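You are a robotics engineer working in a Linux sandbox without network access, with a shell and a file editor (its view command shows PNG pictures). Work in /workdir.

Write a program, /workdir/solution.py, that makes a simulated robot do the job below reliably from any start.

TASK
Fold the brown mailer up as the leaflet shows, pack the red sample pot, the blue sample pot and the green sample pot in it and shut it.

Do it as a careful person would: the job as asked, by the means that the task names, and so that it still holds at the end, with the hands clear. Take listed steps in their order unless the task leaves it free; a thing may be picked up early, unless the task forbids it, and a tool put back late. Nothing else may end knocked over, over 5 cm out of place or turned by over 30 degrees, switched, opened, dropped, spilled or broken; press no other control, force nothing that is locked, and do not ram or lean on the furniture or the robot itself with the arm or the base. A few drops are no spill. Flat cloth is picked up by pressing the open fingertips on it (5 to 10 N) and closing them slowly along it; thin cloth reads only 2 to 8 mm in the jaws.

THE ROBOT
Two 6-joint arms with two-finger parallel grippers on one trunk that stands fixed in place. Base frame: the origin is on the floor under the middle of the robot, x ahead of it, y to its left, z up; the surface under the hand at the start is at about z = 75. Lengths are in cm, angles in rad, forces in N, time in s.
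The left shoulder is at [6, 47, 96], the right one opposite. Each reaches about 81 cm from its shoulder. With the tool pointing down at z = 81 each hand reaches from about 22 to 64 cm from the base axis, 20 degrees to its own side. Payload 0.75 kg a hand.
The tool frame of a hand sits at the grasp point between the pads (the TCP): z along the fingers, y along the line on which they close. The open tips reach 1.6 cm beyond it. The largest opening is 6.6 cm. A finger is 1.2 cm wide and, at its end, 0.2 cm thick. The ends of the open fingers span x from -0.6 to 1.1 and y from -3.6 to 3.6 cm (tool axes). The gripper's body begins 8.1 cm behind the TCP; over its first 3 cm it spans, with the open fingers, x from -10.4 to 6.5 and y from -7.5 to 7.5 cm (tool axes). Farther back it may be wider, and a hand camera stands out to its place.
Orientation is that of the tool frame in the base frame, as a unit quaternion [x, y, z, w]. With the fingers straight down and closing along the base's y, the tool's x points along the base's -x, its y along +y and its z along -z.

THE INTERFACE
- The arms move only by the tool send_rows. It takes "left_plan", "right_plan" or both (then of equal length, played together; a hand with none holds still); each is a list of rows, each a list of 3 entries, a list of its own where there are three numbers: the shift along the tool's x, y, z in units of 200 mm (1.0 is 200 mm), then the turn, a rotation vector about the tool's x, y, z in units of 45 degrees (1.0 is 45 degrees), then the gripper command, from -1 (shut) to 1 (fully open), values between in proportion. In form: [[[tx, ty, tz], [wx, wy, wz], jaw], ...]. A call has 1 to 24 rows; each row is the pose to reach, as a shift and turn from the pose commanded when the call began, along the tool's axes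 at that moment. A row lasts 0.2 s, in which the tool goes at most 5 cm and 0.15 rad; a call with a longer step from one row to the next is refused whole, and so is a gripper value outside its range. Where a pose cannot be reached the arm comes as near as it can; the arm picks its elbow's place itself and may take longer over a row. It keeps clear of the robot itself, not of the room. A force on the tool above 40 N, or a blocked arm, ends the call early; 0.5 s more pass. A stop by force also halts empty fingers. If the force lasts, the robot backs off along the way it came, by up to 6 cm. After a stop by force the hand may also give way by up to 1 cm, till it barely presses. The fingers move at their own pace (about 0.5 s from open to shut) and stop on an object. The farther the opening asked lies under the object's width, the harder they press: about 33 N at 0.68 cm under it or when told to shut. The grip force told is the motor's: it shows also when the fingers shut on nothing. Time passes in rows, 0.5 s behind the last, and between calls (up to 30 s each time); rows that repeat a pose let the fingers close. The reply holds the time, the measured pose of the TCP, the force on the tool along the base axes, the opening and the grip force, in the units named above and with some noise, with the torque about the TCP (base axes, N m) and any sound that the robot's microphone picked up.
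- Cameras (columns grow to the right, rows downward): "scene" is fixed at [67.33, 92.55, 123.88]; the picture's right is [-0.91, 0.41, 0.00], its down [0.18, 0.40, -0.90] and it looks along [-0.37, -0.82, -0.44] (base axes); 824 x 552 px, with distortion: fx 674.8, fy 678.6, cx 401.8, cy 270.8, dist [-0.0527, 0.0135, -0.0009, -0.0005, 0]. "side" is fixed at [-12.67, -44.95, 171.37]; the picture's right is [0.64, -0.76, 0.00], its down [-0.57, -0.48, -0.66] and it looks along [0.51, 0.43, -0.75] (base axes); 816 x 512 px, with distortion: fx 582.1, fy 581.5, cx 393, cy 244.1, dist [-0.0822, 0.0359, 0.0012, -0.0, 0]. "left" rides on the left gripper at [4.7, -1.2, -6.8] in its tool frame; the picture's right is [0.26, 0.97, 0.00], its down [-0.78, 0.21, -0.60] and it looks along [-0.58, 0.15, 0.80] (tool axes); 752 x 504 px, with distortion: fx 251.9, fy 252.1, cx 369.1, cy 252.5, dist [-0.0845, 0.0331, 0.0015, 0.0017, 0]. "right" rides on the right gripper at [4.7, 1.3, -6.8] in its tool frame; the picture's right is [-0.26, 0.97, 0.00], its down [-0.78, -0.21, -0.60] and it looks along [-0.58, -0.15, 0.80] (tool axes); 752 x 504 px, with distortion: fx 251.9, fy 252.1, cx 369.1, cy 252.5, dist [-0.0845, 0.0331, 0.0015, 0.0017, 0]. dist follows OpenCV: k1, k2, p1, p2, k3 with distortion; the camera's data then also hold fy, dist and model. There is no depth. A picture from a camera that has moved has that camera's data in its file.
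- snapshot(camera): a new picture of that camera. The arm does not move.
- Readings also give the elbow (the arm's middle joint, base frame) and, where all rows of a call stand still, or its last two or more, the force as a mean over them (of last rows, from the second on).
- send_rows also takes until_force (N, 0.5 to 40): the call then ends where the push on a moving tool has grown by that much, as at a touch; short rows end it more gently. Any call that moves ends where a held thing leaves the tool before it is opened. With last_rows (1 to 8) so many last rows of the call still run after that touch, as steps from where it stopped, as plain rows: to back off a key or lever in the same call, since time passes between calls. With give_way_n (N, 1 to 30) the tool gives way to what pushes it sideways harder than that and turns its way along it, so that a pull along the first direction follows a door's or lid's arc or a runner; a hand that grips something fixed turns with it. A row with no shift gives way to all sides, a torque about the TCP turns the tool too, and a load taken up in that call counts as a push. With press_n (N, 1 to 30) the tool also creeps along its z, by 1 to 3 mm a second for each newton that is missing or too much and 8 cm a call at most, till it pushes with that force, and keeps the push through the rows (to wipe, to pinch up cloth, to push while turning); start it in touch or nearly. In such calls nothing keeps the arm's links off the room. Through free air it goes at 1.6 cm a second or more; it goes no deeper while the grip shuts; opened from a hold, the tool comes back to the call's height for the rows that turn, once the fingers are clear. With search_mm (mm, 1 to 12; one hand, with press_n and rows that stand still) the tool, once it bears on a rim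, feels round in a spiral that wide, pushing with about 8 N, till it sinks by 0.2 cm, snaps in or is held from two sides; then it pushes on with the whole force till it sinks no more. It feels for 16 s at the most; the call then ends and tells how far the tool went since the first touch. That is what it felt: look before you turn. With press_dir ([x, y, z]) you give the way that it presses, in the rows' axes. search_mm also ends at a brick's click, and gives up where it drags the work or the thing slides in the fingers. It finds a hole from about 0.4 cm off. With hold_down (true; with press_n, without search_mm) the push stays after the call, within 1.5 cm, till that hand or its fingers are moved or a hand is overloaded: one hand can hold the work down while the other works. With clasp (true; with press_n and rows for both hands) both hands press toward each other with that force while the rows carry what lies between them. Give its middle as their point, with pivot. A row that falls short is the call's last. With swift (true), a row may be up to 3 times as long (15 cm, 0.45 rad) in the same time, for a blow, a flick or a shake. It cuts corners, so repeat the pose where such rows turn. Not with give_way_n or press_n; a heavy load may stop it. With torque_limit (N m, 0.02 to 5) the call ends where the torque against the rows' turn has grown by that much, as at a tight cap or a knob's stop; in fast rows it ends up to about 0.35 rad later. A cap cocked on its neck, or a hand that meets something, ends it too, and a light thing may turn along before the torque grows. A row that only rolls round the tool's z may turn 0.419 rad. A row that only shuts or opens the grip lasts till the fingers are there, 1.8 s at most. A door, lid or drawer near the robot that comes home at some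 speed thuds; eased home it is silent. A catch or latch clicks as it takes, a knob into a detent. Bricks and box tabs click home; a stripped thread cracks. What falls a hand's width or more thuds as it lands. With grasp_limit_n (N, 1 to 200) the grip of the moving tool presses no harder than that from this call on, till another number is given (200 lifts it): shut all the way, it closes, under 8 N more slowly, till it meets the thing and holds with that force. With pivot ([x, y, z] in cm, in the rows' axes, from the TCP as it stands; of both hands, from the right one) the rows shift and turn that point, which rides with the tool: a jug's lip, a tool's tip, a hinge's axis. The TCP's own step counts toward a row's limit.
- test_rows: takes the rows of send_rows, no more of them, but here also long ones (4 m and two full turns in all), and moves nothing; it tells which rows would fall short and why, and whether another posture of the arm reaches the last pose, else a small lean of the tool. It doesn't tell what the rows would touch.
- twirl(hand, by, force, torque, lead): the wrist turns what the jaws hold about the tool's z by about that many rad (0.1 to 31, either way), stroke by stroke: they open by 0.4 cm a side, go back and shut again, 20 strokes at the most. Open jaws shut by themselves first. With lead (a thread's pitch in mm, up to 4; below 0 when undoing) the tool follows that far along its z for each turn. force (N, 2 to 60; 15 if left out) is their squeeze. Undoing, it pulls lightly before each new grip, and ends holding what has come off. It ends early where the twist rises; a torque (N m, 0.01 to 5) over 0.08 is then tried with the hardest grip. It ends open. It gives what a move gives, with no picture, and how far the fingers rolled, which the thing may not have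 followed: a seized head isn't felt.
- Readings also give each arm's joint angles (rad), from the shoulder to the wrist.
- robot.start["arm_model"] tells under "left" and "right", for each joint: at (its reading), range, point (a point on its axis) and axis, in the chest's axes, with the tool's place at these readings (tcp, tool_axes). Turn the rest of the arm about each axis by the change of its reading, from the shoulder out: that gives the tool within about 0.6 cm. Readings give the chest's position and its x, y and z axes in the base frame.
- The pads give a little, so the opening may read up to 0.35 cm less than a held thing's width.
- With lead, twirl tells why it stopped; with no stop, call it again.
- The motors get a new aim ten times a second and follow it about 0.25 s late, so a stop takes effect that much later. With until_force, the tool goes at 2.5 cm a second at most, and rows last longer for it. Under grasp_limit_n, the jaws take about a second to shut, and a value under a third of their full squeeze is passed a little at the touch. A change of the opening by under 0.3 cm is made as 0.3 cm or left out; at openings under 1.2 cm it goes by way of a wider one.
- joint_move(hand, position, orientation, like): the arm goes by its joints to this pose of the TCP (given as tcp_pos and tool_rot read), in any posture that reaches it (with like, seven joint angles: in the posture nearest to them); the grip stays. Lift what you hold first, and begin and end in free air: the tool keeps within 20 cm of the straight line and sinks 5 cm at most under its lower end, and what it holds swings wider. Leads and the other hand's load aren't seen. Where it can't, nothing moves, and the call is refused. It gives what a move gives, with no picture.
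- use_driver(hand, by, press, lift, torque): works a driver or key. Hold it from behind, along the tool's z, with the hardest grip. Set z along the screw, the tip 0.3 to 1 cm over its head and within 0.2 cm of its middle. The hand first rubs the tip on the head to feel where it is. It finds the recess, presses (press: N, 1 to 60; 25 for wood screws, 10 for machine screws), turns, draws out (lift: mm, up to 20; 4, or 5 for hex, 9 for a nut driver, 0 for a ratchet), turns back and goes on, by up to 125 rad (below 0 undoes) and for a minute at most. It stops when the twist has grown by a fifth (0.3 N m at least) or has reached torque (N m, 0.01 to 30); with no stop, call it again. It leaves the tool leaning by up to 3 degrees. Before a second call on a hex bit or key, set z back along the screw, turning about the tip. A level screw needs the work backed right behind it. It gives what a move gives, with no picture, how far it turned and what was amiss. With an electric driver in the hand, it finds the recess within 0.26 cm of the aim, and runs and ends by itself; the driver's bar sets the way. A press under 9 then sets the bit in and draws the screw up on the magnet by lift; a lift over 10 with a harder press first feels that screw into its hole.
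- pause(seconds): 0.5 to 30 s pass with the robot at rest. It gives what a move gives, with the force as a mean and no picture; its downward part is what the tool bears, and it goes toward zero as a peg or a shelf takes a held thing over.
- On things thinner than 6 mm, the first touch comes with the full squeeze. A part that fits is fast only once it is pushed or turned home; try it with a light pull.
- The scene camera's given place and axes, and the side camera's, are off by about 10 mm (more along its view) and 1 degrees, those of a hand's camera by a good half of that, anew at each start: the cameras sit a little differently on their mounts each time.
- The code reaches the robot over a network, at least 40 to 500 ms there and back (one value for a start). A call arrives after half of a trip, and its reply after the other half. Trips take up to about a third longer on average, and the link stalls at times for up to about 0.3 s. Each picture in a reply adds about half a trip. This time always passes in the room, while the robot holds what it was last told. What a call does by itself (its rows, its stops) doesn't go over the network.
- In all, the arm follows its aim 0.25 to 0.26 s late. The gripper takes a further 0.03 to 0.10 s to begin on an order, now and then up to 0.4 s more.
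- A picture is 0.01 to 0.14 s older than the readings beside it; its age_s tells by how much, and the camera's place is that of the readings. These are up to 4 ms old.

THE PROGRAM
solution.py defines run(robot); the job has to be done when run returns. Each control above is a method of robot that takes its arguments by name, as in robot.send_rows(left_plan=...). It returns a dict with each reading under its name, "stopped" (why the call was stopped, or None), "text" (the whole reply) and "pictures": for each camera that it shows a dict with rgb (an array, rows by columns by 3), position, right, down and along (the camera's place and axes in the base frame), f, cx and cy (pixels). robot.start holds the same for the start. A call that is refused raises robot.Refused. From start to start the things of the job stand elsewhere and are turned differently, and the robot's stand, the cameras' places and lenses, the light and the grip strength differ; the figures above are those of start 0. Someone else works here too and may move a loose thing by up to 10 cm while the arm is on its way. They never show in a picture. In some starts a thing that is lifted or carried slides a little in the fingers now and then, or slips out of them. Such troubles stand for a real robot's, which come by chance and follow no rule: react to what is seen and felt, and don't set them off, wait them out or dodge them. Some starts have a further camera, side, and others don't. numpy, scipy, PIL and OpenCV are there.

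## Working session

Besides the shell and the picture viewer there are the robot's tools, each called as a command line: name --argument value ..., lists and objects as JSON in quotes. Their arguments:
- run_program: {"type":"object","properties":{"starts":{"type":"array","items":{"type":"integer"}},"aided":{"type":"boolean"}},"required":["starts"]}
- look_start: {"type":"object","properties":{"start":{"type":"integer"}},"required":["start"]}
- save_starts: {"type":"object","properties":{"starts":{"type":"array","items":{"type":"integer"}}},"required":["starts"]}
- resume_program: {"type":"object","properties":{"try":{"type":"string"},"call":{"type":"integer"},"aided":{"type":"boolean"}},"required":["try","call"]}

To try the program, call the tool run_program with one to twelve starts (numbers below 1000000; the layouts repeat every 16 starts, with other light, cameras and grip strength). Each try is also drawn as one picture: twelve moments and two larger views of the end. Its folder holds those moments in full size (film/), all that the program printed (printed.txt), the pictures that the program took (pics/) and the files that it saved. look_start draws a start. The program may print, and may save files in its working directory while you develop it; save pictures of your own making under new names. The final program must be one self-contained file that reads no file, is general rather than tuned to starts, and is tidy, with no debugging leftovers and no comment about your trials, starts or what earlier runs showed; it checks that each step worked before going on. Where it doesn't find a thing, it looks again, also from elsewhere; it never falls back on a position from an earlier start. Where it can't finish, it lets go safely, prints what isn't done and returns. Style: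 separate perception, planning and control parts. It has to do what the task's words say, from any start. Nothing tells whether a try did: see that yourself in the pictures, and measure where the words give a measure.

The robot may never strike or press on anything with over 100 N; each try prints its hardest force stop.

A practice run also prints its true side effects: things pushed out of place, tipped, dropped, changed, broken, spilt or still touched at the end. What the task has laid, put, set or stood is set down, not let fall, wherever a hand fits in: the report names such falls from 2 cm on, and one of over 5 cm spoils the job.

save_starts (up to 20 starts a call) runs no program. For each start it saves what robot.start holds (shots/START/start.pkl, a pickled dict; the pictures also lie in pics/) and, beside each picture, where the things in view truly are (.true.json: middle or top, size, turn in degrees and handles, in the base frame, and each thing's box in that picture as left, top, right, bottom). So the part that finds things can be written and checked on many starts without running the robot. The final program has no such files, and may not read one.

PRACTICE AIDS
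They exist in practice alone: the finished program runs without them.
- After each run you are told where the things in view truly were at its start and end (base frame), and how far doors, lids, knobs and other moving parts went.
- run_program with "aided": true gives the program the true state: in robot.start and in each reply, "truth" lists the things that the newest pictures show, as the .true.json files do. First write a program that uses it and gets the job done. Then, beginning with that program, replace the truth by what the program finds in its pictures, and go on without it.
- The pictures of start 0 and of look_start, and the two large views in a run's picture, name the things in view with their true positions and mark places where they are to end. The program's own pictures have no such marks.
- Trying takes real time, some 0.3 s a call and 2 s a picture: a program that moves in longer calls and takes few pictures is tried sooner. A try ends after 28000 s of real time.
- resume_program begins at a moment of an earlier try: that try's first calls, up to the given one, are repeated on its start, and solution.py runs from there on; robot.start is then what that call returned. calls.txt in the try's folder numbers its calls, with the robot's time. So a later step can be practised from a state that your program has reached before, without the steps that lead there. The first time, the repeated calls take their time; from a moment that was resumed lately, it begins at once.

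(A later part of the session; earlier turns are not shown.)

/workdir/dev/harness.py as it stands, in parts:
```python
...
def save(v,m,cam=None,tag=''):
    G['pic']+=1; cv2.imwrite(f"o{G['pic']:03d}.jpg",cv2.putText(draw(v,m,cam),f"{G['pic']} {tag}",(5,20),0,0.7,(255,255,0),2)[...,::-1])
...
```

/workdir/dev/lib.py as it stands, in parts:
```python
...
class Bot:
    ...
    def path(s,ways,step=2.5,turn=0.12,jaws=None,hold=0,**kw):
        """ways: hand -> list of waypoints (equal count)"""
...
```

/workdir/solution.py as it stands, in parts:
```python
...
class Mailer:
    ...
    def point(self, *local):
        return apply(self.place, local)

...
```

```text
[1365 s] Done: pack the blue pot.
[1460 s] Done: pack the green pot.
[1630 s] Done: fold the tuck flap and the wings.
[1704 s] Done: shut the lid.

start 158: the program ran to its end; ended at 1652 s after 826 calls; force stops 0; side effects: none; picture: runs/079_start158/film.png
truly, at the start (base frame, cm): brown mailer middle [30.0, 16.7, 75.1], turned -85.0 degrees; red sample pot middle [39.6, -12.5, 77.2], turned -95.0 degrees; brown mailer inside top [30.4, 16.7, 75.3], turned -85.0 degrees; blue sample pot middle [47.1, -13.1, 77.2], turned -94.0 degrees; green sample pot middle [54.6, -13.7, 77.2], turned -94.0 degrees; brown mailer back wall middle [39.0, 17.5, 75.1], turned to -0.0 degrees (shut 90.0, open 0.0); brown mailer lid middle [47.9, 18.2, 75.1], turned to -0.0 degrees (shut 90.0, open 0.0); brown mailer right back ear middle [39.9, 5.9, 75.1], turned to 0.0 degrees (shut 90.0, open 0.0); brown mailer left back ear middle [37.9, 29.0, 75.1], turned to 0.0 degrees (shut 90.0, open 0.0); brown mailer right lid wing middle [48.9, 7.7, 75.1], turned to 0.0 degrees (shut 90.0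, open 0.0); brown mailer right inner wall middle [31.7, -2.7, 75.1], turned to 0.0 degrees (shut 90.0, open 0.0); brown mailer right outer wall middle [31.1, 4.2, 75.1], turned to -0.0 degrees (shut 90.0, open 0.0); brown mailer left lid wing middle [47.0, 28.7, 75.1], turned to 0.0 degrees (shut 90.0, open 0.0); brown mailer left outer wall middle [28.9, 29.1, 75.1], turned to -0.0 degrees (shut 90.0, open 0.0); brown mailer right wall top middle [31.4, 0.7, 75.1], turned to 0.0 degrees (shut 90.0, open 0.0); brown mailer front wall middle [21.0, 15.9, 75.1], turned to -0.0 degrees (shut 90.0, open 0.0)
truly, at the end (base frame, cm): brown mailer middle [36.6, 15.5, 75.1], turned -87.0 degrees; brown mailer inside top [37.0, 15.5, 75.3], turned -87.0 degrees; blue sample pot middle [38.9, 18.8, 77.0], turned -93.0 degrees; green sample pot middle [34.9, 15.6, 77.0], turned -92.0 degrees; brown mailer left wall top middle [36.2, 24.5, 81.5], turned to 80.6 degrees (shut 90.0, open 0.0); brown mailer left front ear middle [32.9, 24.3, 78.2], turned to 89.5 degrees (shut 90.0, open 0.0); brown mailer left outer wall middle [36.2, 24.8, 78.3], turned to 89.6 degrees (shut 90.0, open 0.0); brown mailer left inner wall middle [36.2, 24.1, 78.5], turned to 98.6 degrees (shut 90.0, open 0.0); brown mailer left lid wing middle [36.3, 23.1, 78.9], turned to 103.1 degrees (shut 90.0, open 0.0); brown mailer left back ear middle [39.4, 24.6, 78.1], turned to 89.5 degrees (shut 90.0, open 0.0); spray bottle trigger middle [48.1, -45.7, 97.5], turned to -0.0 degrees (shut 0.0, open 20.0); sample board middle [47.1, -13.1, 75.2], turned -94.0 degrees; brown mailer right wall top middle [37.0, 6.5, 81.5], turned to 81.5 degrees (shut 90.0, open 0.0); old toothbrush middle [48.0,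 -31.0, 75.8], turned -86.0 degrees; brown mailer lid middle [36.7, 15.5, 81.2], turned to 91.2 degrees (shut 90.0, open 0.0); brown mailer right front ear middle [33.7, 6.3, 78.2], turned to 89.5 degrees (shut 90.0, open 0.0)
truly, parts that move: brown mailer back wall turns from 90 (shut) to 0 (open) degrees: -0 at the start, -0.1 to 149.4 on the way, 91 at the end; brown mailer lid turns from 90 (shut) to 0 (open) degrees: -0 at the start, -0.7 to 91.2 on the way, 91.2 at the end; brown mailer right back ear turns from 90 (shut) to 0 (open) degrees: 0 at the start, -33.8 to 163.9 on the way, 89.5 at the end; brown mailer left back ear turns from 90 (shut) to 0 (open) degrees: 0 at the start, -31.2 to 156.1 on the way, 89.5 at the end; brown mailer right lid wing turns from 90 (shut) to 0 (open) degrees: 0 at the start, 0 to 172 on the way, 103.1 at the end; brown mailer right inner wall turns from 90 (shut) to 0 (open) degrees: 0 at the start, 0 to 106.5 on the way, 97.8 at the end; brown mailer right outer wall turns from 90 (shut) to 0 (open) degrees: -0 at the start, -10.9 to 90.6 on the way, 89.6 at the end; brown mailer left lid wing turns from 90 (shut) to 0 (open) degrees: 0 at the start, -18 to 172 on the way, 103.1 at the end
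[78 s] Done: find the mailer.
[89 s] Done: find the pots.
[312 s] Done: raise the back wall.
[490 s] Done: raise the front wall.
[623 s] Done: fold the right back ear in.
[683 s] Done: fold the right front ear in.
[845 s] Done: fold and lock the right wall.
[944 s] Done: fold the left back ear in.
[1001 s] Done: fold the left front ear in.
[1141 s] Done: fold and lock the left wall.
[1236 s] Done: pack the red pot.
[1324 s] Done: pack the blue pot.
[1406 s] Done: pack the green pot.
[1578 s] Done: fold the tuck flap and the wings.
[1651 s] Done: shut the lid.

start 159: the program ran to its end; ended at 1567 s after 787 calls; force stops 0; side effects: none; picture: runs/079_start159/film.png
truly, at the start (base frame, cm): brown mailer middle [39.4, 14.7, 75.1], turned -47.0 degrees; red sample pot middle [27.5, -15.1, 77.2], turned -99.0 degrees; brown mailer inside top [39.7, 15.0, 75.3], turned -47.0 degrees; blue sample pot middle [34.9, -16.3, 77.2], turned -99.0 degrees; green sample pot middle [42.3, -17.5, 77.2], turned -99.0 degrees; sample board middle [34.9, -16.3, 75.2], turned -99.0 degrees; brown mailer right front ear middle [40.7, 0.1, 75.1], turned to -0.0 degrees (shut 90.0, open 0.0); old toothbrush middle [48.0, -36.0, 75.8], turned -86.0 degrees; brown mailer front wall middle [32.7, 8.6, 75.1], turned to 0.0 degrees (shut 90.0, open 0.0); brown mailer left front ear middle [24.9, 17.3, 75.1], turned to -0.0 degrees (shut 90.0, open 0.0); brown mailer left outer wall middle [30.9, 23.9, 75.1], turned to -0.0 degrees (shut 90.0, open 0.0); brown mailer right inner wall middle [52.5, 0.4, 75.1], turned to 0.0 degrees (shut 90.0, open 0.0); brown mailer right wall top middle [50.2, 2.9, 75.1], turned to 0.0 degrees (shut 90.0, open 0.0);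 brown mailer back wall middle [46.1, 20.9, 75.1], turned to -0.0 degrees (shut 90.0, open 0.0); brown mailer left wall top middle [28.6, 26.5, 75.1], turned to 0.0 degrees (shut 90.0, open 0.0); brown mailer right outer wall middle [47.8, 5.5, 75.1], turned to -0.0 degrees (shut 90.0, open 0.0)
truly, at the end (base frame, cm): brown mailer middle [36.9, 17.9, 75.1], turned -86.0 degrees; red sample pot middle [39.8, 14.5, 77.0], turned -138.0 degrees; brown mailer inside top [37.3, 17.9, 75.3], turned -86.0 degrees; blue sample pot middle [39.2, 21.5, 77.0], turned -98.0 degrees; green sample pot middle [35.6, 17.9, 77.0], turned -97.0 degrees; brown mailer left wall top middle [36.3, 26.9, 81.5], turned to 80.7 degrees (shut 90.0, open 0.0); sample board middle [34.9, -16.3, 75.2], turned -99.0 degrees; brown mailer left front ear middle [33.0, 26.6, 78.2], turned to 89.5 degrees (shut 90.0, open 0.0); brown mailer left outer wall middle [36.3, 27.2, 78.3], turned to 89.6 degrees (shut 90.0, open 0.0); brown mailer left inner wall middle [36.4, 26.5, 78.5], turned to 98.6 degrees (shut 90.0, open 0.0); brown mailer left lid wing middle [36.5, 25.5, 79.0], turned to 103.1 degrees (shut 90.0, open 0.0); brown mailer left back ear middle [39.6, 27.1, 78.1], turned to 89.5 degrees (shut 90.0, open 0.0); brown mailer lid middle [37.0, 17.9, 81.3], turned to 91.0 degrees (shut 90.0, open 0.0); brown mailer front wall middle [31.0, 17.5, 78.3], turned to 89.4 degrees (shut 90.0, open 0.0); brown mailer tuck flap middle [31.3, 17.5, 78.3], turned to 88.6 degrees (shut 90.0, open 0.0); spray bottle trigger middle [48.1, -50.7, 97.5], turned to -0.0 degrees (shut 0.0, open 20.0)
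truly, parts that move: brown mailer right front ear turns from 90 (shut) to 0 (open) degrees: -0 at the start, -35.2 to 163.3 on the way, 89.5 at the end; brown mailer front wall turns from 90 (shut) to 0 (open) degrees: 0 at the start, 0 to 149.9 on the way, 89.4 at the end; brown mailer left front ear turns from 90 (shut) to 0 (open) degrees: -0 at the start, -31.6 to 160.3 on the way, 89.5 at the end; brown mailer left outer wall turns from 90 (shut) to 0 (open) degrees: -0 at the start, -0.1 to 90.5 on the way, 89.6 at the end; brown mailer right inner wall turns from 90 (shut) to 0 (open) degrees: 0 at the start, 0 to 103.1 on the way, 96.3 at the end; brown mailer right wall top turns from 90 (shut) to 0 (open) degrees: 0 at the start, -1.1 to 98.2 on the way, 83 at the end; brown mailer back wall turns from 90 (shut) to 0 (open) degrees: -0 at the start, -0.3 to 149.7 on the way, 90.8 at the end; brown mailer left wall top turns from 90 (shut) to 0 (open) degrees: 0 at the start, 0 to 98.6 on the way, 80.7 at the end
[85 s] Done: find the mailer.
[91 s] Done: find the pots.
[283 s] Done: raise the back wall.
[457 s] Done: raise the front wall.
[580 s] Done: fold the right back ear in.
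[636 s] Done: fold the right front ear in.
[795 s] Done: fold and lock the right wall.
[880 s] Done: fold the left back ear in.
[933 s] Done: fold the left front ear in.
[1077 s] Done: fold and lock the left wall.
[1177 s] Done: pack the red pot.
[1249 s] Done: pack the blue pot.
[1324 s] Done: pack the green pot.
[1492 s] Done: fold the tuck flap and the wings.
[1567 s] Done: shut the lid.
```

```bash
cd /workdir && cmp solution.py dev/sol_079.py && echo same && ls runs | grep '^079' && ls runs/079_start147 runs/079_start147/film
```

```text
same
079_start144
079_start145
079_start147
079_start148
079_start149
079_start151
079_start152
079_start153
079_start155
079_start157
079_start158
079_start159
runs/079_start147:
calls.txt
film
film.png
pics
printed.txt
solution.py

runs/079_start147/film:
00_0s.png
01_43s.png
02_86s.png
03_122s.png
04_200s.png
05_337s.png
06_524s.png
07_686s.png
08_848s.png
09_992s.png
10_1221s.png
11_1488s.png
```

```bash
cd /workdir && python3 -c "
from PIL import Image, ImageDraw
import glob
ds=sorted(glob.glob('runs/079_start*'))
ims=[]
for d in ds:
    f=sorted(glob.glob(d+'/film/11_*.png'))[0]
    im=Image.open(f).convert('RGB'); print(d,im.size)
    im=im.resize((640,int(640*im.size[1]/im.size[0])))
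    ImageDraw.Draw(im).text((5,5),d,fill=(255,0,0))
    ims.append(im)
w=640;h=max(i.size[1] for i in ims)
M=Image.new('RGB',(3*w,4*h))
for k,i in enumerate(ims): M.paste(i,((k%3)*w,(k//3)*h))
M.save('dev/end079_montage.png')
"
```

```text
runs/079_start144 (640, 400)
runs/079_start145 (640, 400)
runs/079_start147 (640, 400)
runs/079_start148 (640, 400)
runs/079_start149 (640, 400)
runs/079_start151 (640, 400)
runs/079_start152 (640, 400)
runs/079_start153 (640, 400)
runs/079_start155 (640, 400)
runs/079_start157 (640, 400)
runs/079_start158 (640, 400)
runs/079_start159 (640, 400)
```

View /workdir/runs/079_start147/film.png

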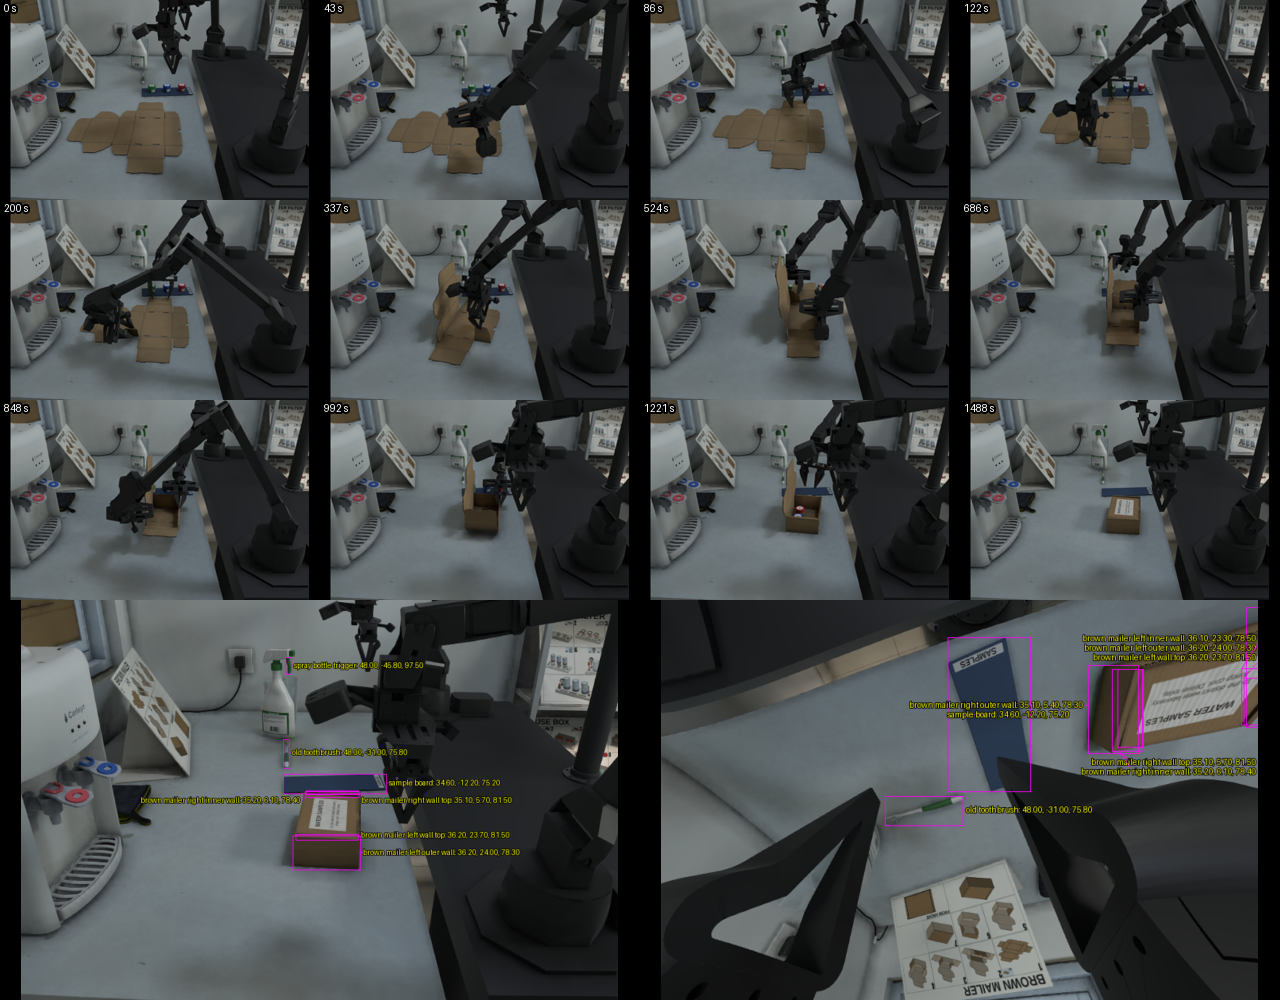

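View /workdir/runs/079_start148/film.png

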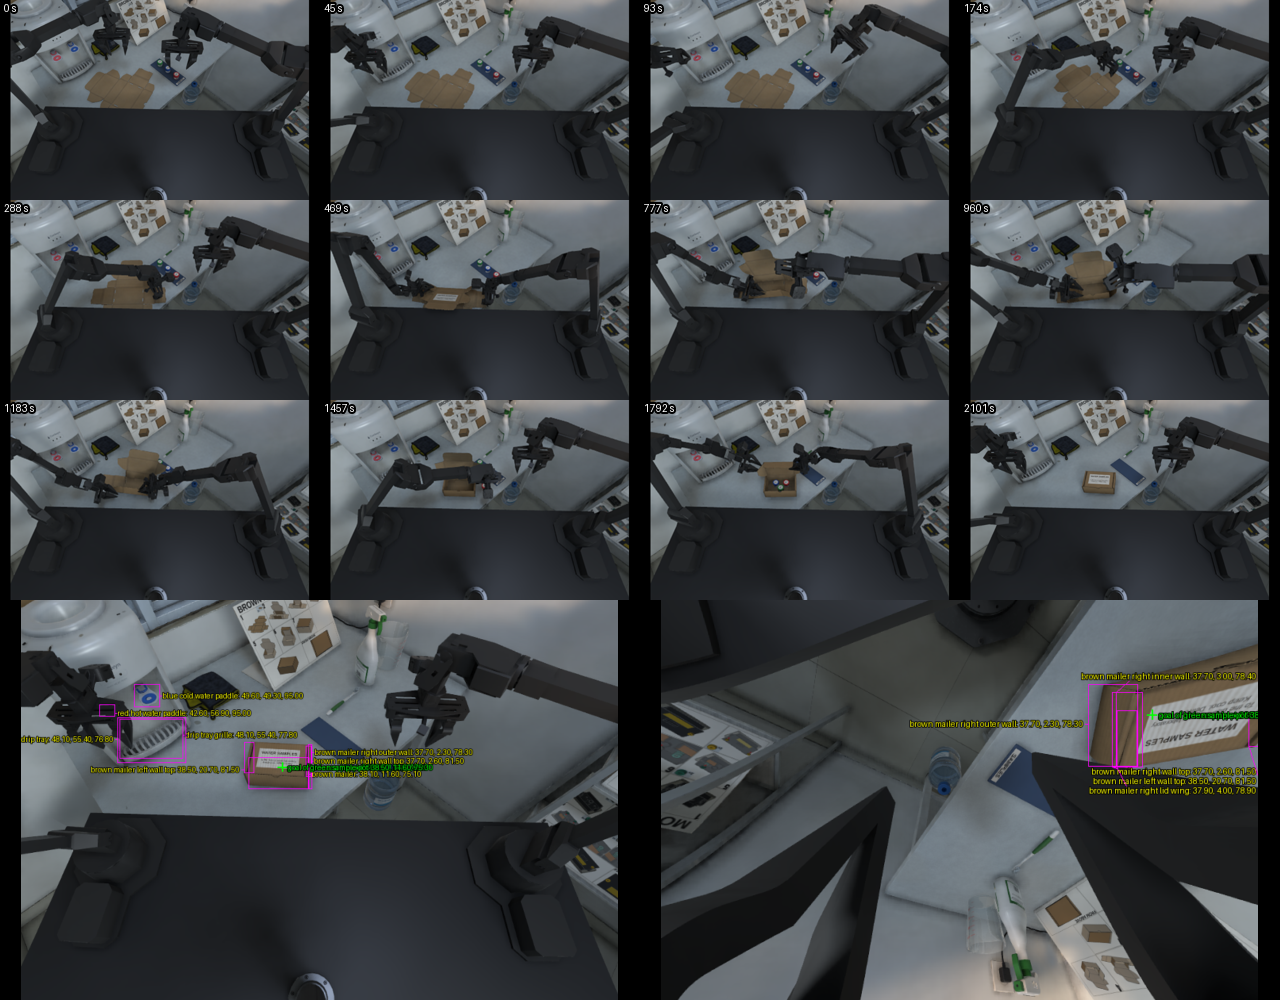

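View /workdir/dev/end079_montage.png

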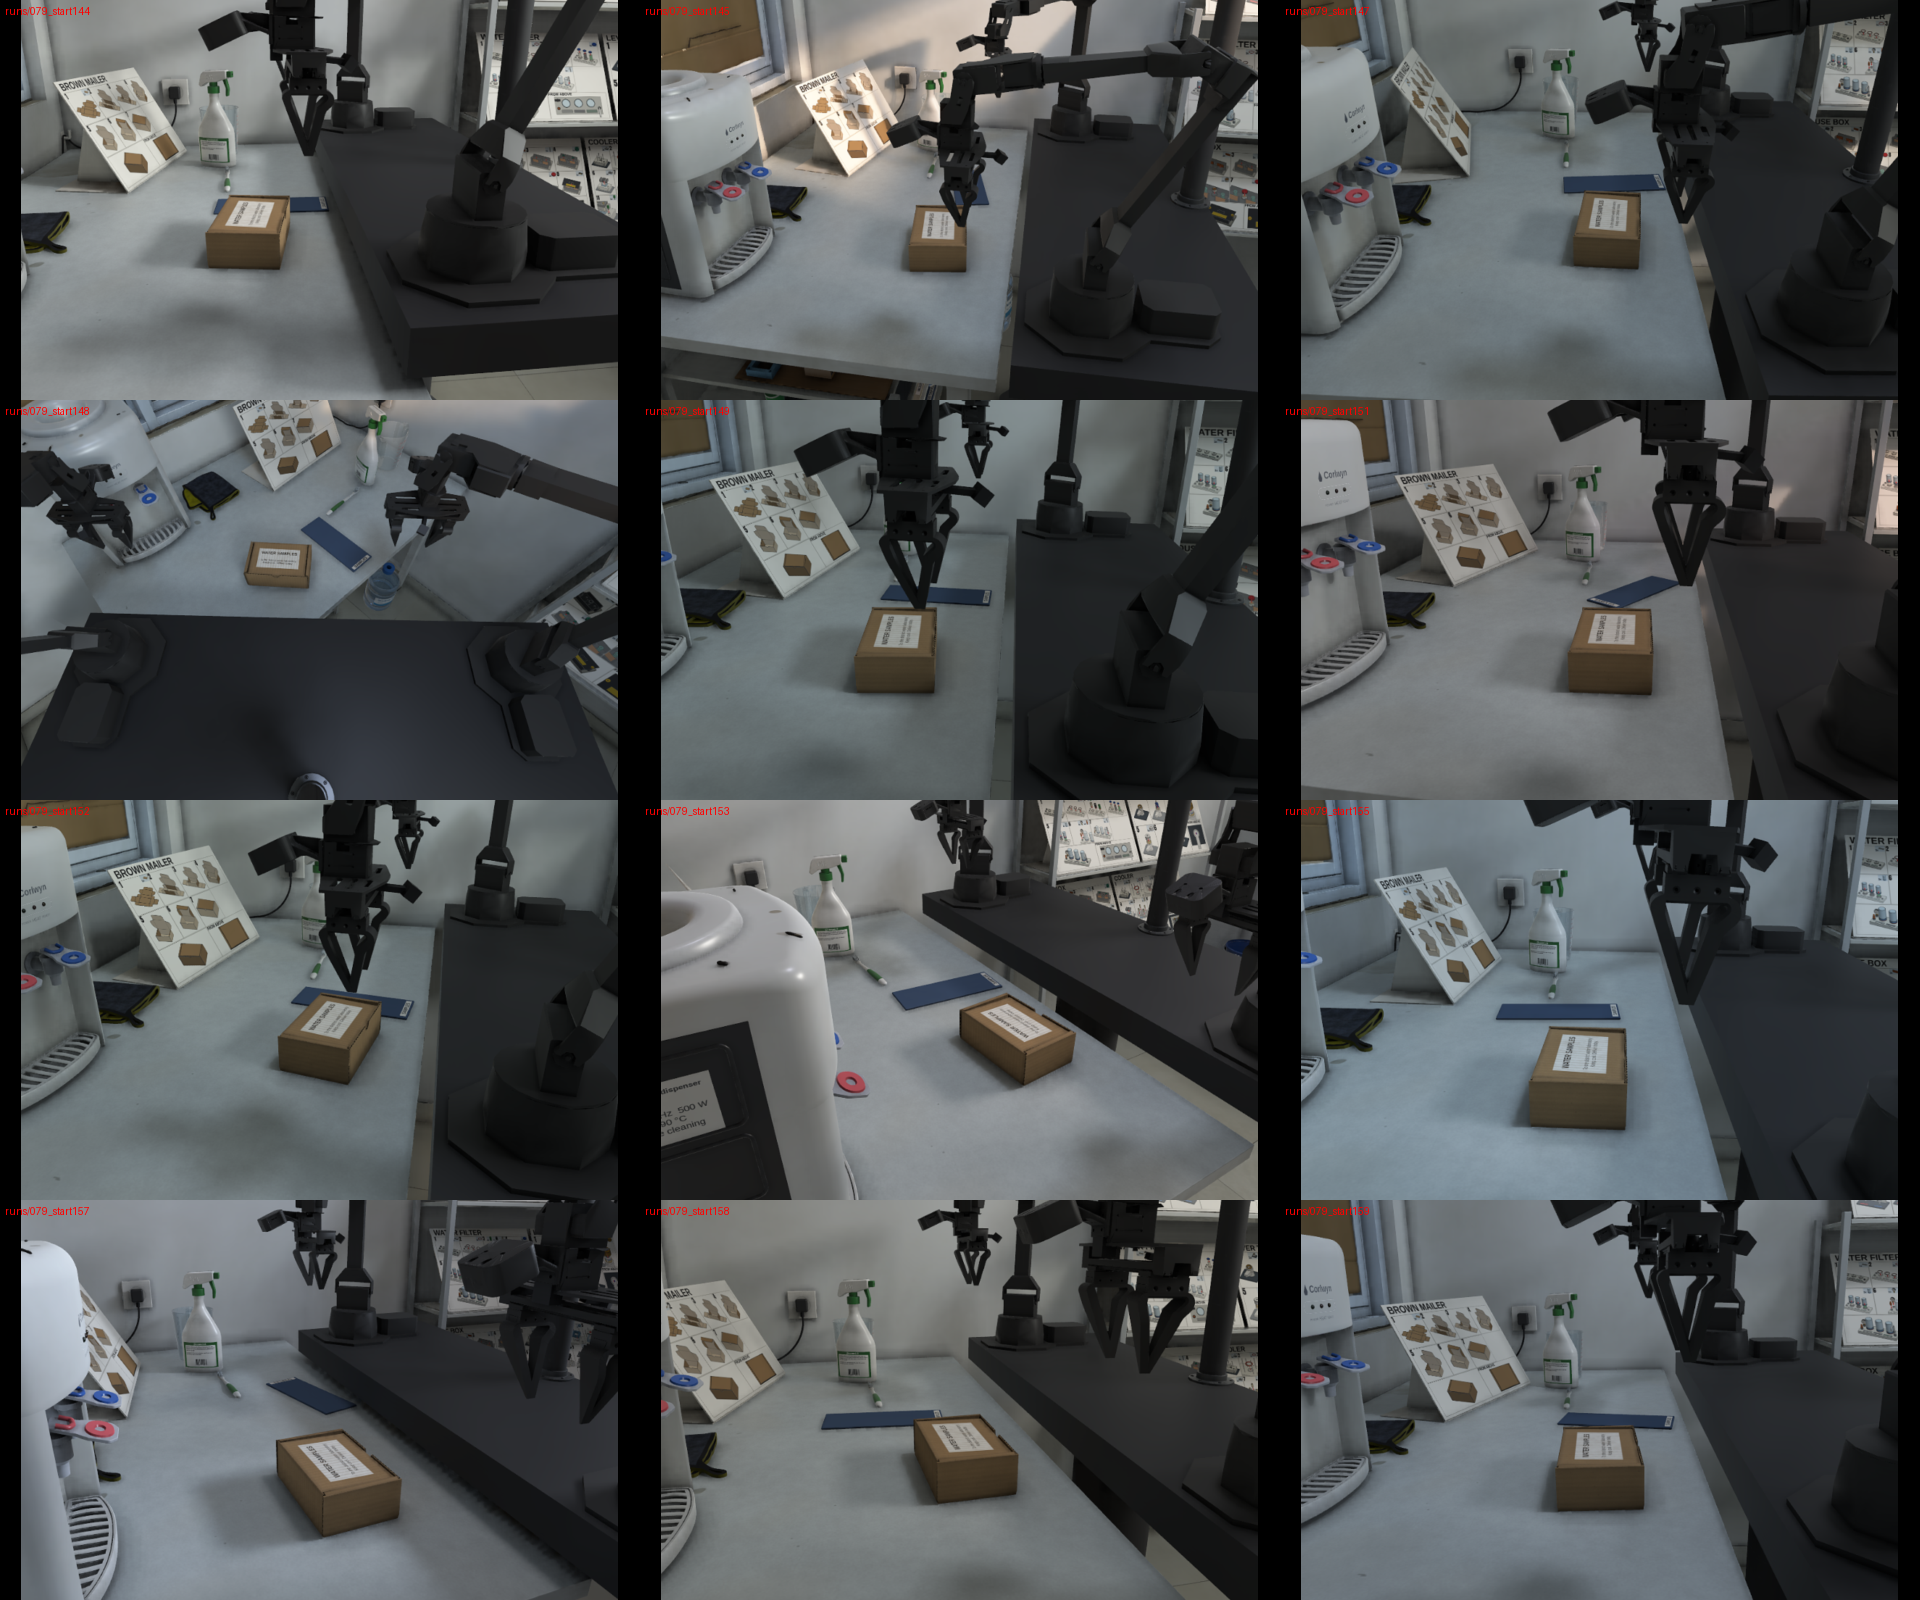

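```bash
cd /workdir && for d in runs/079_start*; do echo "=== $d"; grep -v '^Done' $d/printed.txt | head -12; grep -c '^Done' $d/printed.txt; tail -1 $d/printed.txt; done; echo; grep -il 'slip\|left the tool\|leaves\|thud' runs/079_start*/calls.txt; head -5 runs/079_start147/calls.txt; ls runs/079_start147/pics | tail -40
```

```text
=== runs/079_start144
[69 s] Done: find the mailer.
[80 s] Done: find the pots.
[251 s] Done: raise the back wall.
[417 s] Done: raise the front wall.
[571 s] Done: fold the right back ear in.
[618 s] Done: fold the right front ear in.
[770 s] Done: fold and lock the right wall.
[857 s] Done: fold the left back ear in.
[909 s] Done: fold the left front ear in.
[1052 s] Done: fold and lock the left wall.
[1142 s] Done: pack the red pot.
[1178 s] Done: pack the blue pot.
0
[1476 s] Done: shut the lid.
=== runs/079_start145
[80 s] Done: find the mailer.
[86 s] Done: find the pots.
[272 s] Done: raise the back wall.
[438 s] Done: raise the front wall.
[571 s] Done: fold the right back ear in.
[615 s] Done: fold the right front ear in.
[770 s] Done: fold and lock the right wall.
[855 s] Done: fold the left back ear in.
[919 s] Done: fold the left front ear in.
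[1128 s] Done: fold and lock the left wall.
[1224 s] Done: pack the red pot.
[1320 s] Done: pack the blue pot.
0
[1615 s] Done: shut the lid.
=== runs/079_start147
[65 s] Done: find the mailer.
[70 s] Done: find the pots.
[271 s] Done: raise the back wall.
[429 s] Done: raise the front wall.
[547 s] Done: fold the right back ear in.
[599 s] Done: fold the right front ear in.
[801 s] Done: fold and lock the right wall.
[884 s] Done: fold the left back ear in.
[929 s] Done: fold the left front ear in.
[1065 s] Done: fold and lock the left wall.
[1155 s] Done: pack the red pot.
[1192 s] Done: pack the blue pot.
0
[1488 s] Done: shut the lid.
=== runs/079_start148
[89 s] Done: find the mailer.
[96 s] Done: find the pots.
[502 s] Done: raise the back wall.
[693 s] Done: raise the front wall.
[834 s] Done: fold the right back ear in.
[904 s] Done: fold the right front ear in.
[1066 s] Done: fold and lock the right wall.
[1170 s] Done: fold the left back ear in.
[1229 s] Done: fold the left front ear in.
[1385 s] Done: fold and lock the left wall.
[1498 s] Done: pack the red pot.
[1608 s] Done: pack the blue pot.
0
[2101 s] Done: shut the lid.
=== runs/079_start149
[70 s] Done: find the mailer.
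[75 s] Done: find the pots.
[245 s] Done: raise the back wall.
[404 s] Done: raise the front wall.
[530 s] Done: fold the right back ear in.
[571 s] Done: fold the right front ear in.
[710 s] Done: fold and lock the right wall.
[793 s] Done: fold the left back ear in.
[842 s] Done: fold the left front ear in.
[972 s] Done: fold and lock the left wall.
[1057 s] Done: pack the red pot.
[1129 s] Done: pack the blue pot.
0
[1556 s] Done: shut the lid.
=== runs/079_start151
[67 s] Done: find the mailer.
[75 s] Done: find the pots.
[290 s] Trouble: the left arm has no room for its path.
[419 s] Done: raise the back wall.
[581 s] Done: raise the front wall.
[695 s] Done: fold the right back ear in.
[752 s] Done: fold the right front ear in.
[896 s] Done: fold and lock the right wall.
[982 s] Done: fold the left back ear in.
[1027 s] Done: fold the left front ear in.
[1160 s] Done: fold and lock the left wall.
[1239 s] Done: pack the red pot.
0
[1674 s] Done: shut the lid.
=== runs/079_start152
[68 s] Done: find the mailer.
[74 s] Done: find the pots.
[265 s] Done: raise the back wall.
[428 s] Done: raise the front wall.
[568 s] Done: fold the right back ear in.
[615 s] Done: fold the right front ear in.
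[731 s] Trouble: a move was stopped: stopped in row 2 (left hand): the force on the tool passed its limit at 40 N (the readings are from after the stop); the commanded pose is now the measured one.
[806 s] Done: fold and lock the right wall.
[892 s] Done: fold the left back ear in.
[936 s] Done: fold the left front ear in.
[1068 s] Done: fold and lock the left wall.
[1121 s] Done: pack the red pot.
0
[1407 s] Done: shut the lid.
=== runs/079_start153
[74 s] Done: find the mailer.
[80 s] Done: find the pots.
[299 s] Done: raise the back wall.
[472 s] Done: raise the front wall.
[599 s] Done: fold the right back ear in.
[646 s] Done: fold the right front ear in.
[808 s] Done: fold and lock the right wall.
[908 s] Done: fold the left back ear in.
[958 s] Done: fold the left front ear in.
[1098 s] Done: fold and lock the left wall.
[1155 s] Done: pack the red pot.
[1218 s] Done: pack the blue pot.
0
[1513 s] Done: shut the lid.
=== runs/079_start155
[65 s] Done: find the mailer.
[70 s] Done: find the pots.
[249 s] Done: raise the back wall.
[407 s] Done: raise the front wall.
[528 s] Done: fold the right back ear in.
[573 s] Done: fold the right front ear in.
[700 s] Done: fold and lock the right wall.
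[801 s] Done: fold the left back ear in.
[851 s] Done: fold the left front ear in.
[986 s] Done: fold and lock the left wall.
[1070 s] Done: pack the red pot.
[1142 s] Done: pack the blue pot.
0
[1431 s] Done: shut the lid.
=== runs/079_start157
[95 s] Done: find the mailer.
[106 s] Done: find the pots.
[340 s] Done: raise the back wall.
[531 s] Done: raise the front wall.
[666 s] Done: fold the right back ear in.
[730 s] Done: fold the right front ear in.
[872 s] Done: fold and lock the right wall.
[966 s] Done: fold the left back ear in.
[1018 s] Done: fold the left front ear in.
[1172 s] Done: fold and lock the left wall.
[1277 s] Done: pack the red pot.
[1365 s] Done: pack the blue pot.
0
[1704 s] Done: shut the lid.
=== runs/079_start158
[78 s] Done: find the mailer.
[89 s] Done: find the pots.
[312 s] Done: raise the back wall.
[490 s] Done: raise the front wall.
[623 s] Done: fold the right back ear in.
[683 s] Done: fold the right front ear in.
[845 s] Done: fold and lock the right wall.
[944 s] Done: fold the left back ear in.
[1001 s] Done: fold the left front ear in.
[1141 s] Done: fold and lock the left wall.
[1236 s] Done: pack the red pot.
[1324 s] Done: pack the blue pot.
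0
[1651 s] Done: shut the lid.
=== runs/079_start159
[85 s] Done: find the mailer.
[91 s] Done: find the pots.
[283 s] Done: raise the back wall.
[457 s] Done: raise the front wall.
[580 s] Done: fold the right back ear in.
[636 s] Done: fold the right front ear in.
[795 s] Done: fold and lock the right wall.
[880 s] Done: fold the left back ear in.
[933 s] Done: fold the left front ear in.
[1077 s] Done: fold and lock the left wall.
[1177 s] Done: pack the red pot.
[1249 s] Done: pack the blue pot.
0
[1567 s] Done: shut the lid.

1 0.2 s snapshot
2 1.4 s snapshot
3 3.1 s joint_move
4 3.2 s snapshot
5 5.0 s joint_move
576_left.json
576_left.png
599_left.json
599_left.png
640_left.json
640_left.png
654_left.json
654_left.png
662_right.json
662_right.png
682_right.json
682_right.png
688_left.json
688_left.png
694_left.json
694_left.png
701_left.json
701_left.png
709_left.json
709_left.png
718_left.json
718_left.png
725_left.json
725_left.png
731_right.json
731_right.png
745_right.json
745_right.png
755_left.json
755_left.png
767_left.json
767_left.png
772_left.json
772_left.png
778_left.json
778_left.png
865_left.json
865_left.png
889_left.json
889_left.png
```

```bash
cd /workdir && python3 -c "
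from PIL import Image, ImageDraw
import glob
M=Image.new('RGB',(1920,800))
for k,s in enumerate((147,153,158)):
    for j,p in enumerate(('09','10')):
        f=sorted(glob.glob(f'runs/079_start{s}/film/{p}_*.png'))[0]
        im=Image.open(f).convert('RGB'); ImageDraw.Draw(im).text((5,5),f,fill=(255,0,0))
        M.paste(im,(k*640,j*400))
M.save('dev/pots079_montage.png')
"
```

```text
(no output)
```

View /workdir/dev/pots079_montage.png

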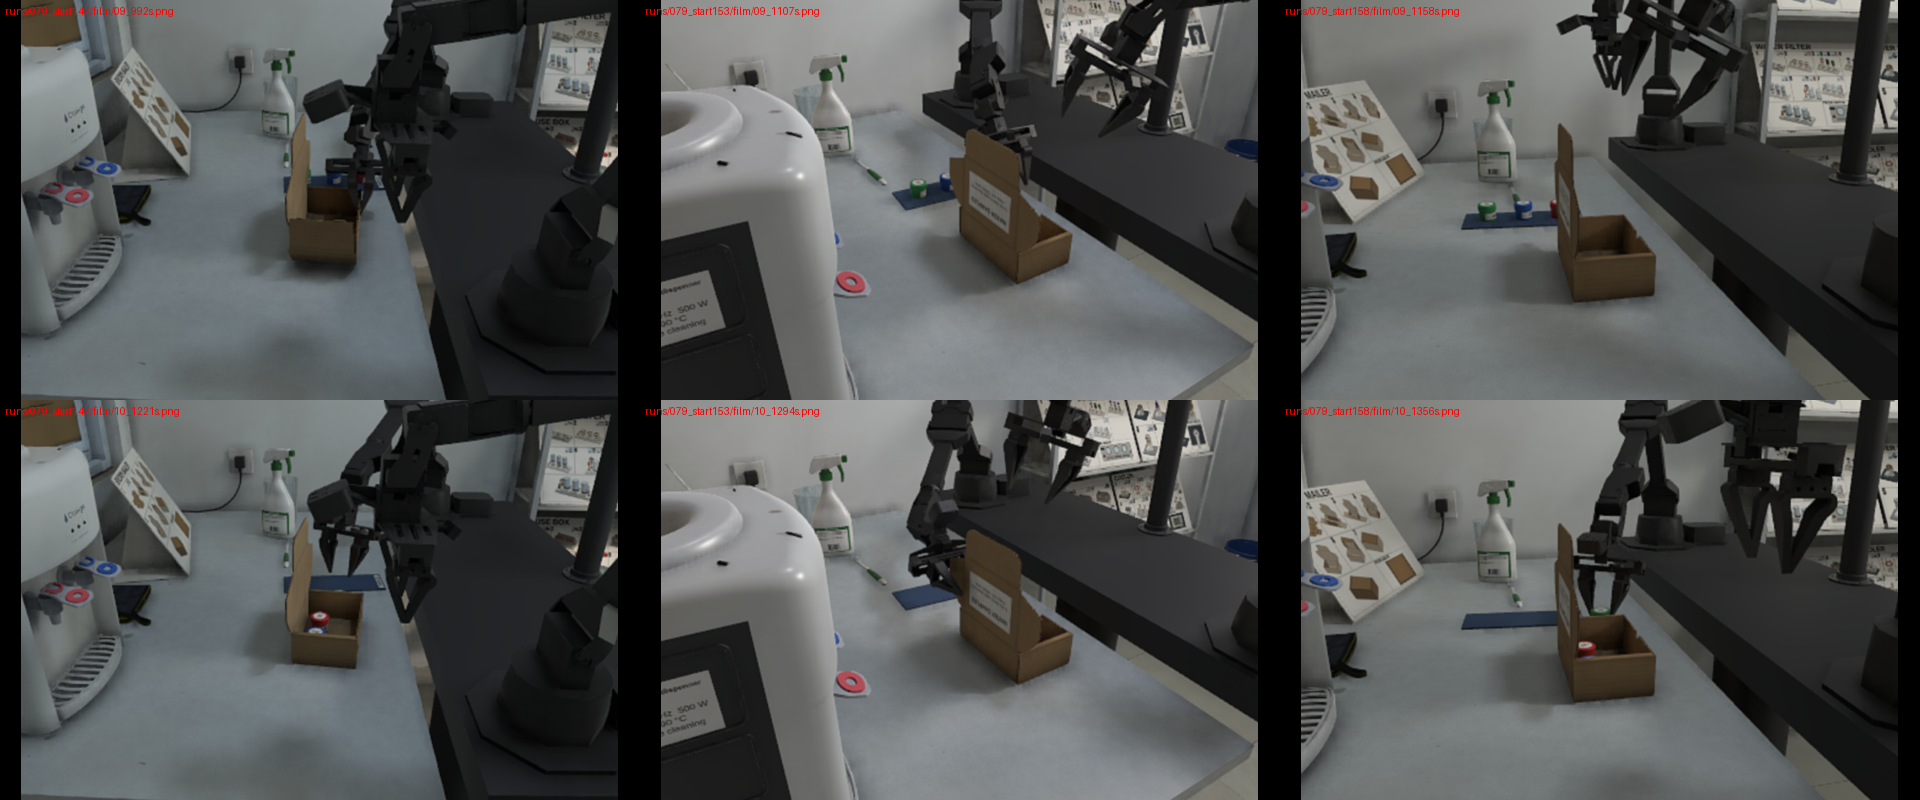

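```bash
cd /workdir && grep -h -v 'Done:' runs/079_start*/printed.txt | grep . ; python3 - <<'E'
from PIL import Image, ImageDraw
import glob,re,os
M=Image.new('RGB',(4*480,3*322))
for k,s in enumerate((147,153,158)):
    d=f'runs/079_start{s}'
    t=[float(re.match(r'\[(\d+)',l).group(1)) for l in open(d+'/printed.txt') if 'green' in l and 'Done' in l][0]
    calls={}
    for l in open(d+'/calls.txt'):
        m=re.match(r'(\d+) ([\d.]+) s',l)
        if m: calls[int(m.group(1))]=float(m.group(2))
    ps=[]
    for f in glob.glob(d+'/pics/*.png'):
        n=int(os.path.basename(f).split('_')[0])
        if n in calls and ('left' in f or 'right' in f) and calls[n]>t-12: ps.append((calls[n],f))
    ps.sort(); print(s,t,ps[:6])
    for j,(tt,f) in enumerate(ps[:4]):
        im=Image.open(f).convert('RGB').resize((480,322)); ImageDraw.Draw(im).text((5,5),f'{f} {tt}',fill=(255,0,0))
        M.paste(im,(j*480,k*322))
M.save('dev/pots079_hand.png')
E
```

```text
[1962 s] Trouble: the lid does not stay shut.
[1308 s] Trouble: the right wing is not between the fingers.
[290 s] Trouble: the left arm has no room for its path.
[1286 s] Trouble: the fingers missed the blue pot.
[731 s] Trouble: a move was stopped: stopped in row 2 (left hand): the force on the tool passed its limit at 40 N (the readings are from after the stop); the commanded pose is now the measured one.
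147 1263.0 [(1260.8, 'runs/079_start147/pics/709_left.png'), (1271.3, 'runs/079_start147/pics/718_left.png'), (1283.5, 'runs/079_start147/pics/725_left.png'), (1293.3, 'runs/079_start147/pics/731_right.png'), (1329.0, 'runs/079_start147/pics/745_right.png'), (1342.8, 'runs/079_start147/pics/755_left.png')]
153 1278.0 [(1269.3, 'runs/079_start153/pics/666_right.png'), (1282.4, 'runs/079_start153/pics/674_left.png'), (1303.4, 'runs/079_start153/pics/687_left.png'), (1315.5, 'runs/079_start153/pics/694_left.png'), (1339.6, 'runs/079_start153/pics/700_right.png'), (1356.2, 'runs/079_start153/pics/711_right.png')]
158 1406.0 [(1411.9, 'runs/079_start158/pics/714_left.png'), (1424.5, 'runs/079_start158/pics/721_left.png'), (1440.5, 'runs/079_start158/pics/730_right.png'), (1486.4, 'runs/079_start158/pics/749_right.png'), (1494.2, 'runs/079_start158/pics/755_left.png'), (1504.0, 'runs/079_start158/pics/762_left.png')]
```

View /workdir/dev/pots079_hand.png

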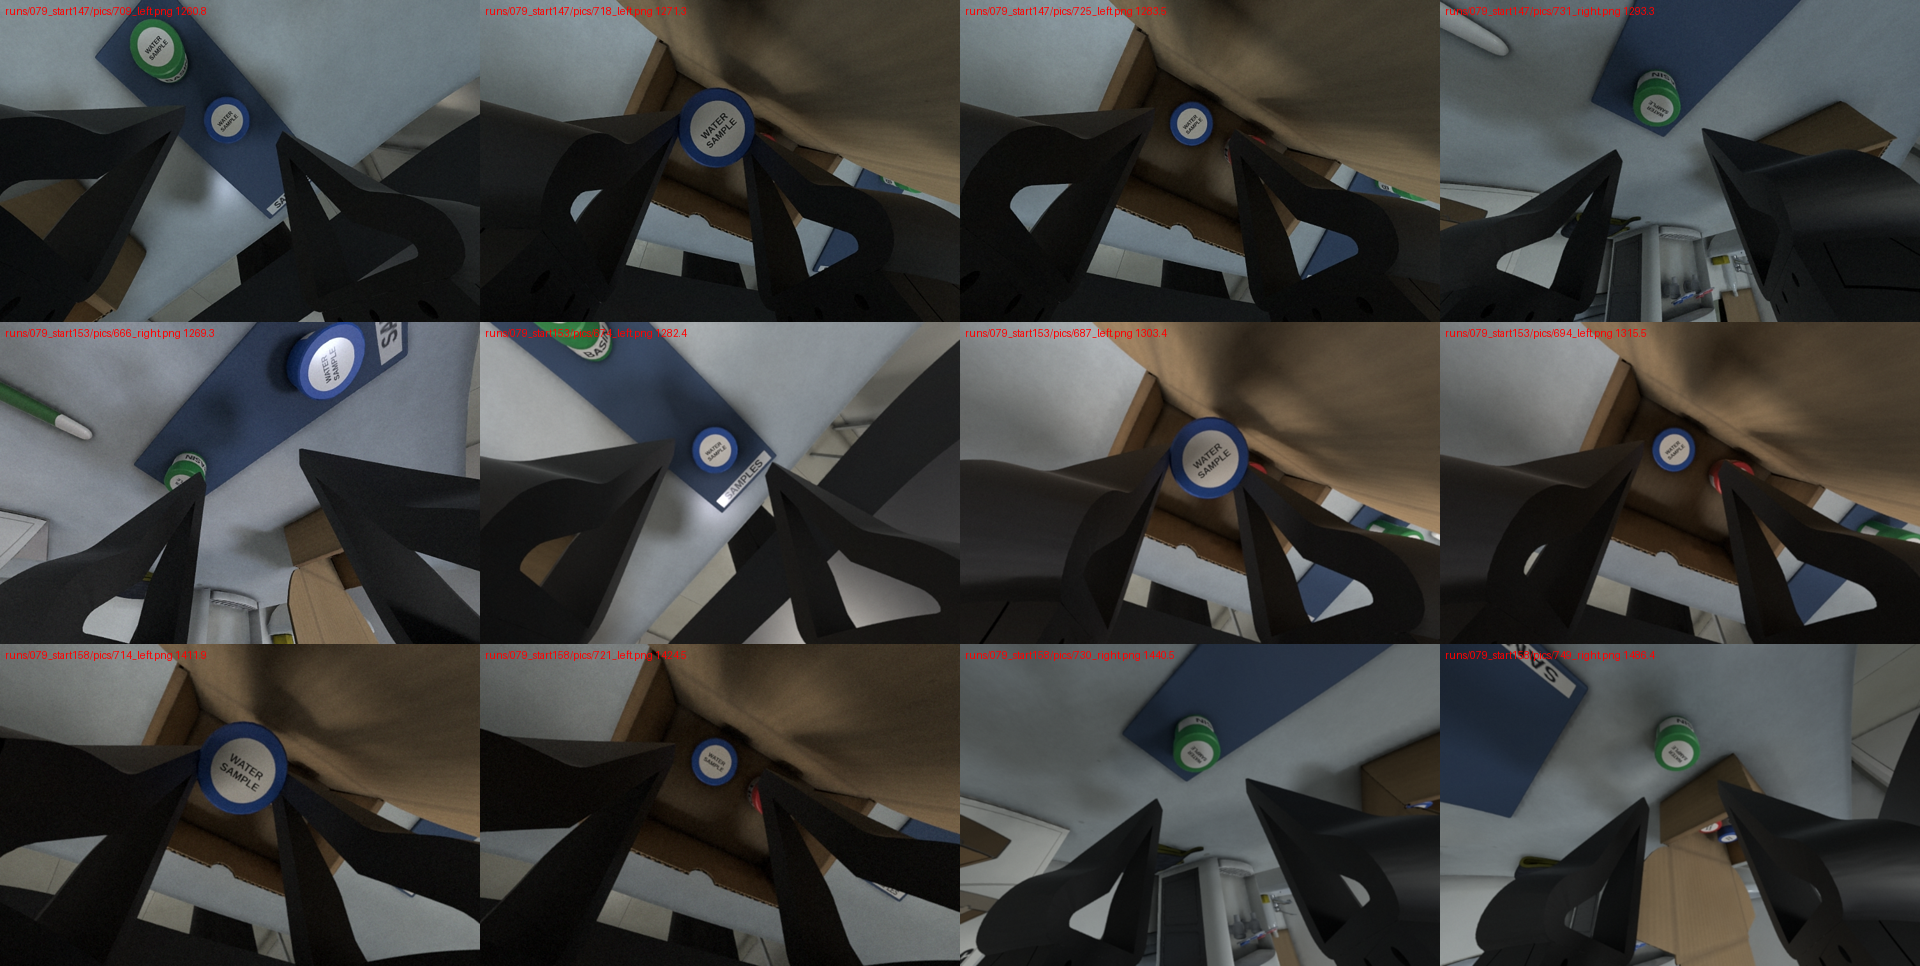

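```bash
cd /workdir && python3 - <<'E'
from PIL import Image, ImageDraw
import glob,os
M=Image.new('RGB',(5*400,3*268))
for k,s in enumerate((147,153,158)):
    ps=sorted((int(os.path.basename(f).split('_')[0]),f) for f in glob.glob(f'runs/079_start{s}/pics/*.png') if 'left' in f or 'right' in f)
    for j,(n,f) in enumerate(ps[-5:]):
        im=Image.open(f).convert('RGB').resize((400,268)).point(lambda v:int(255*(v/255)**0.65)); ImageDraw.Draw(im).text((5,5),f,fill=(255,0,0))
        M.paste(im,(j*400,k*268))
M.save('dev/pots079_hand2.png')
E
```

```text
(no output)
```

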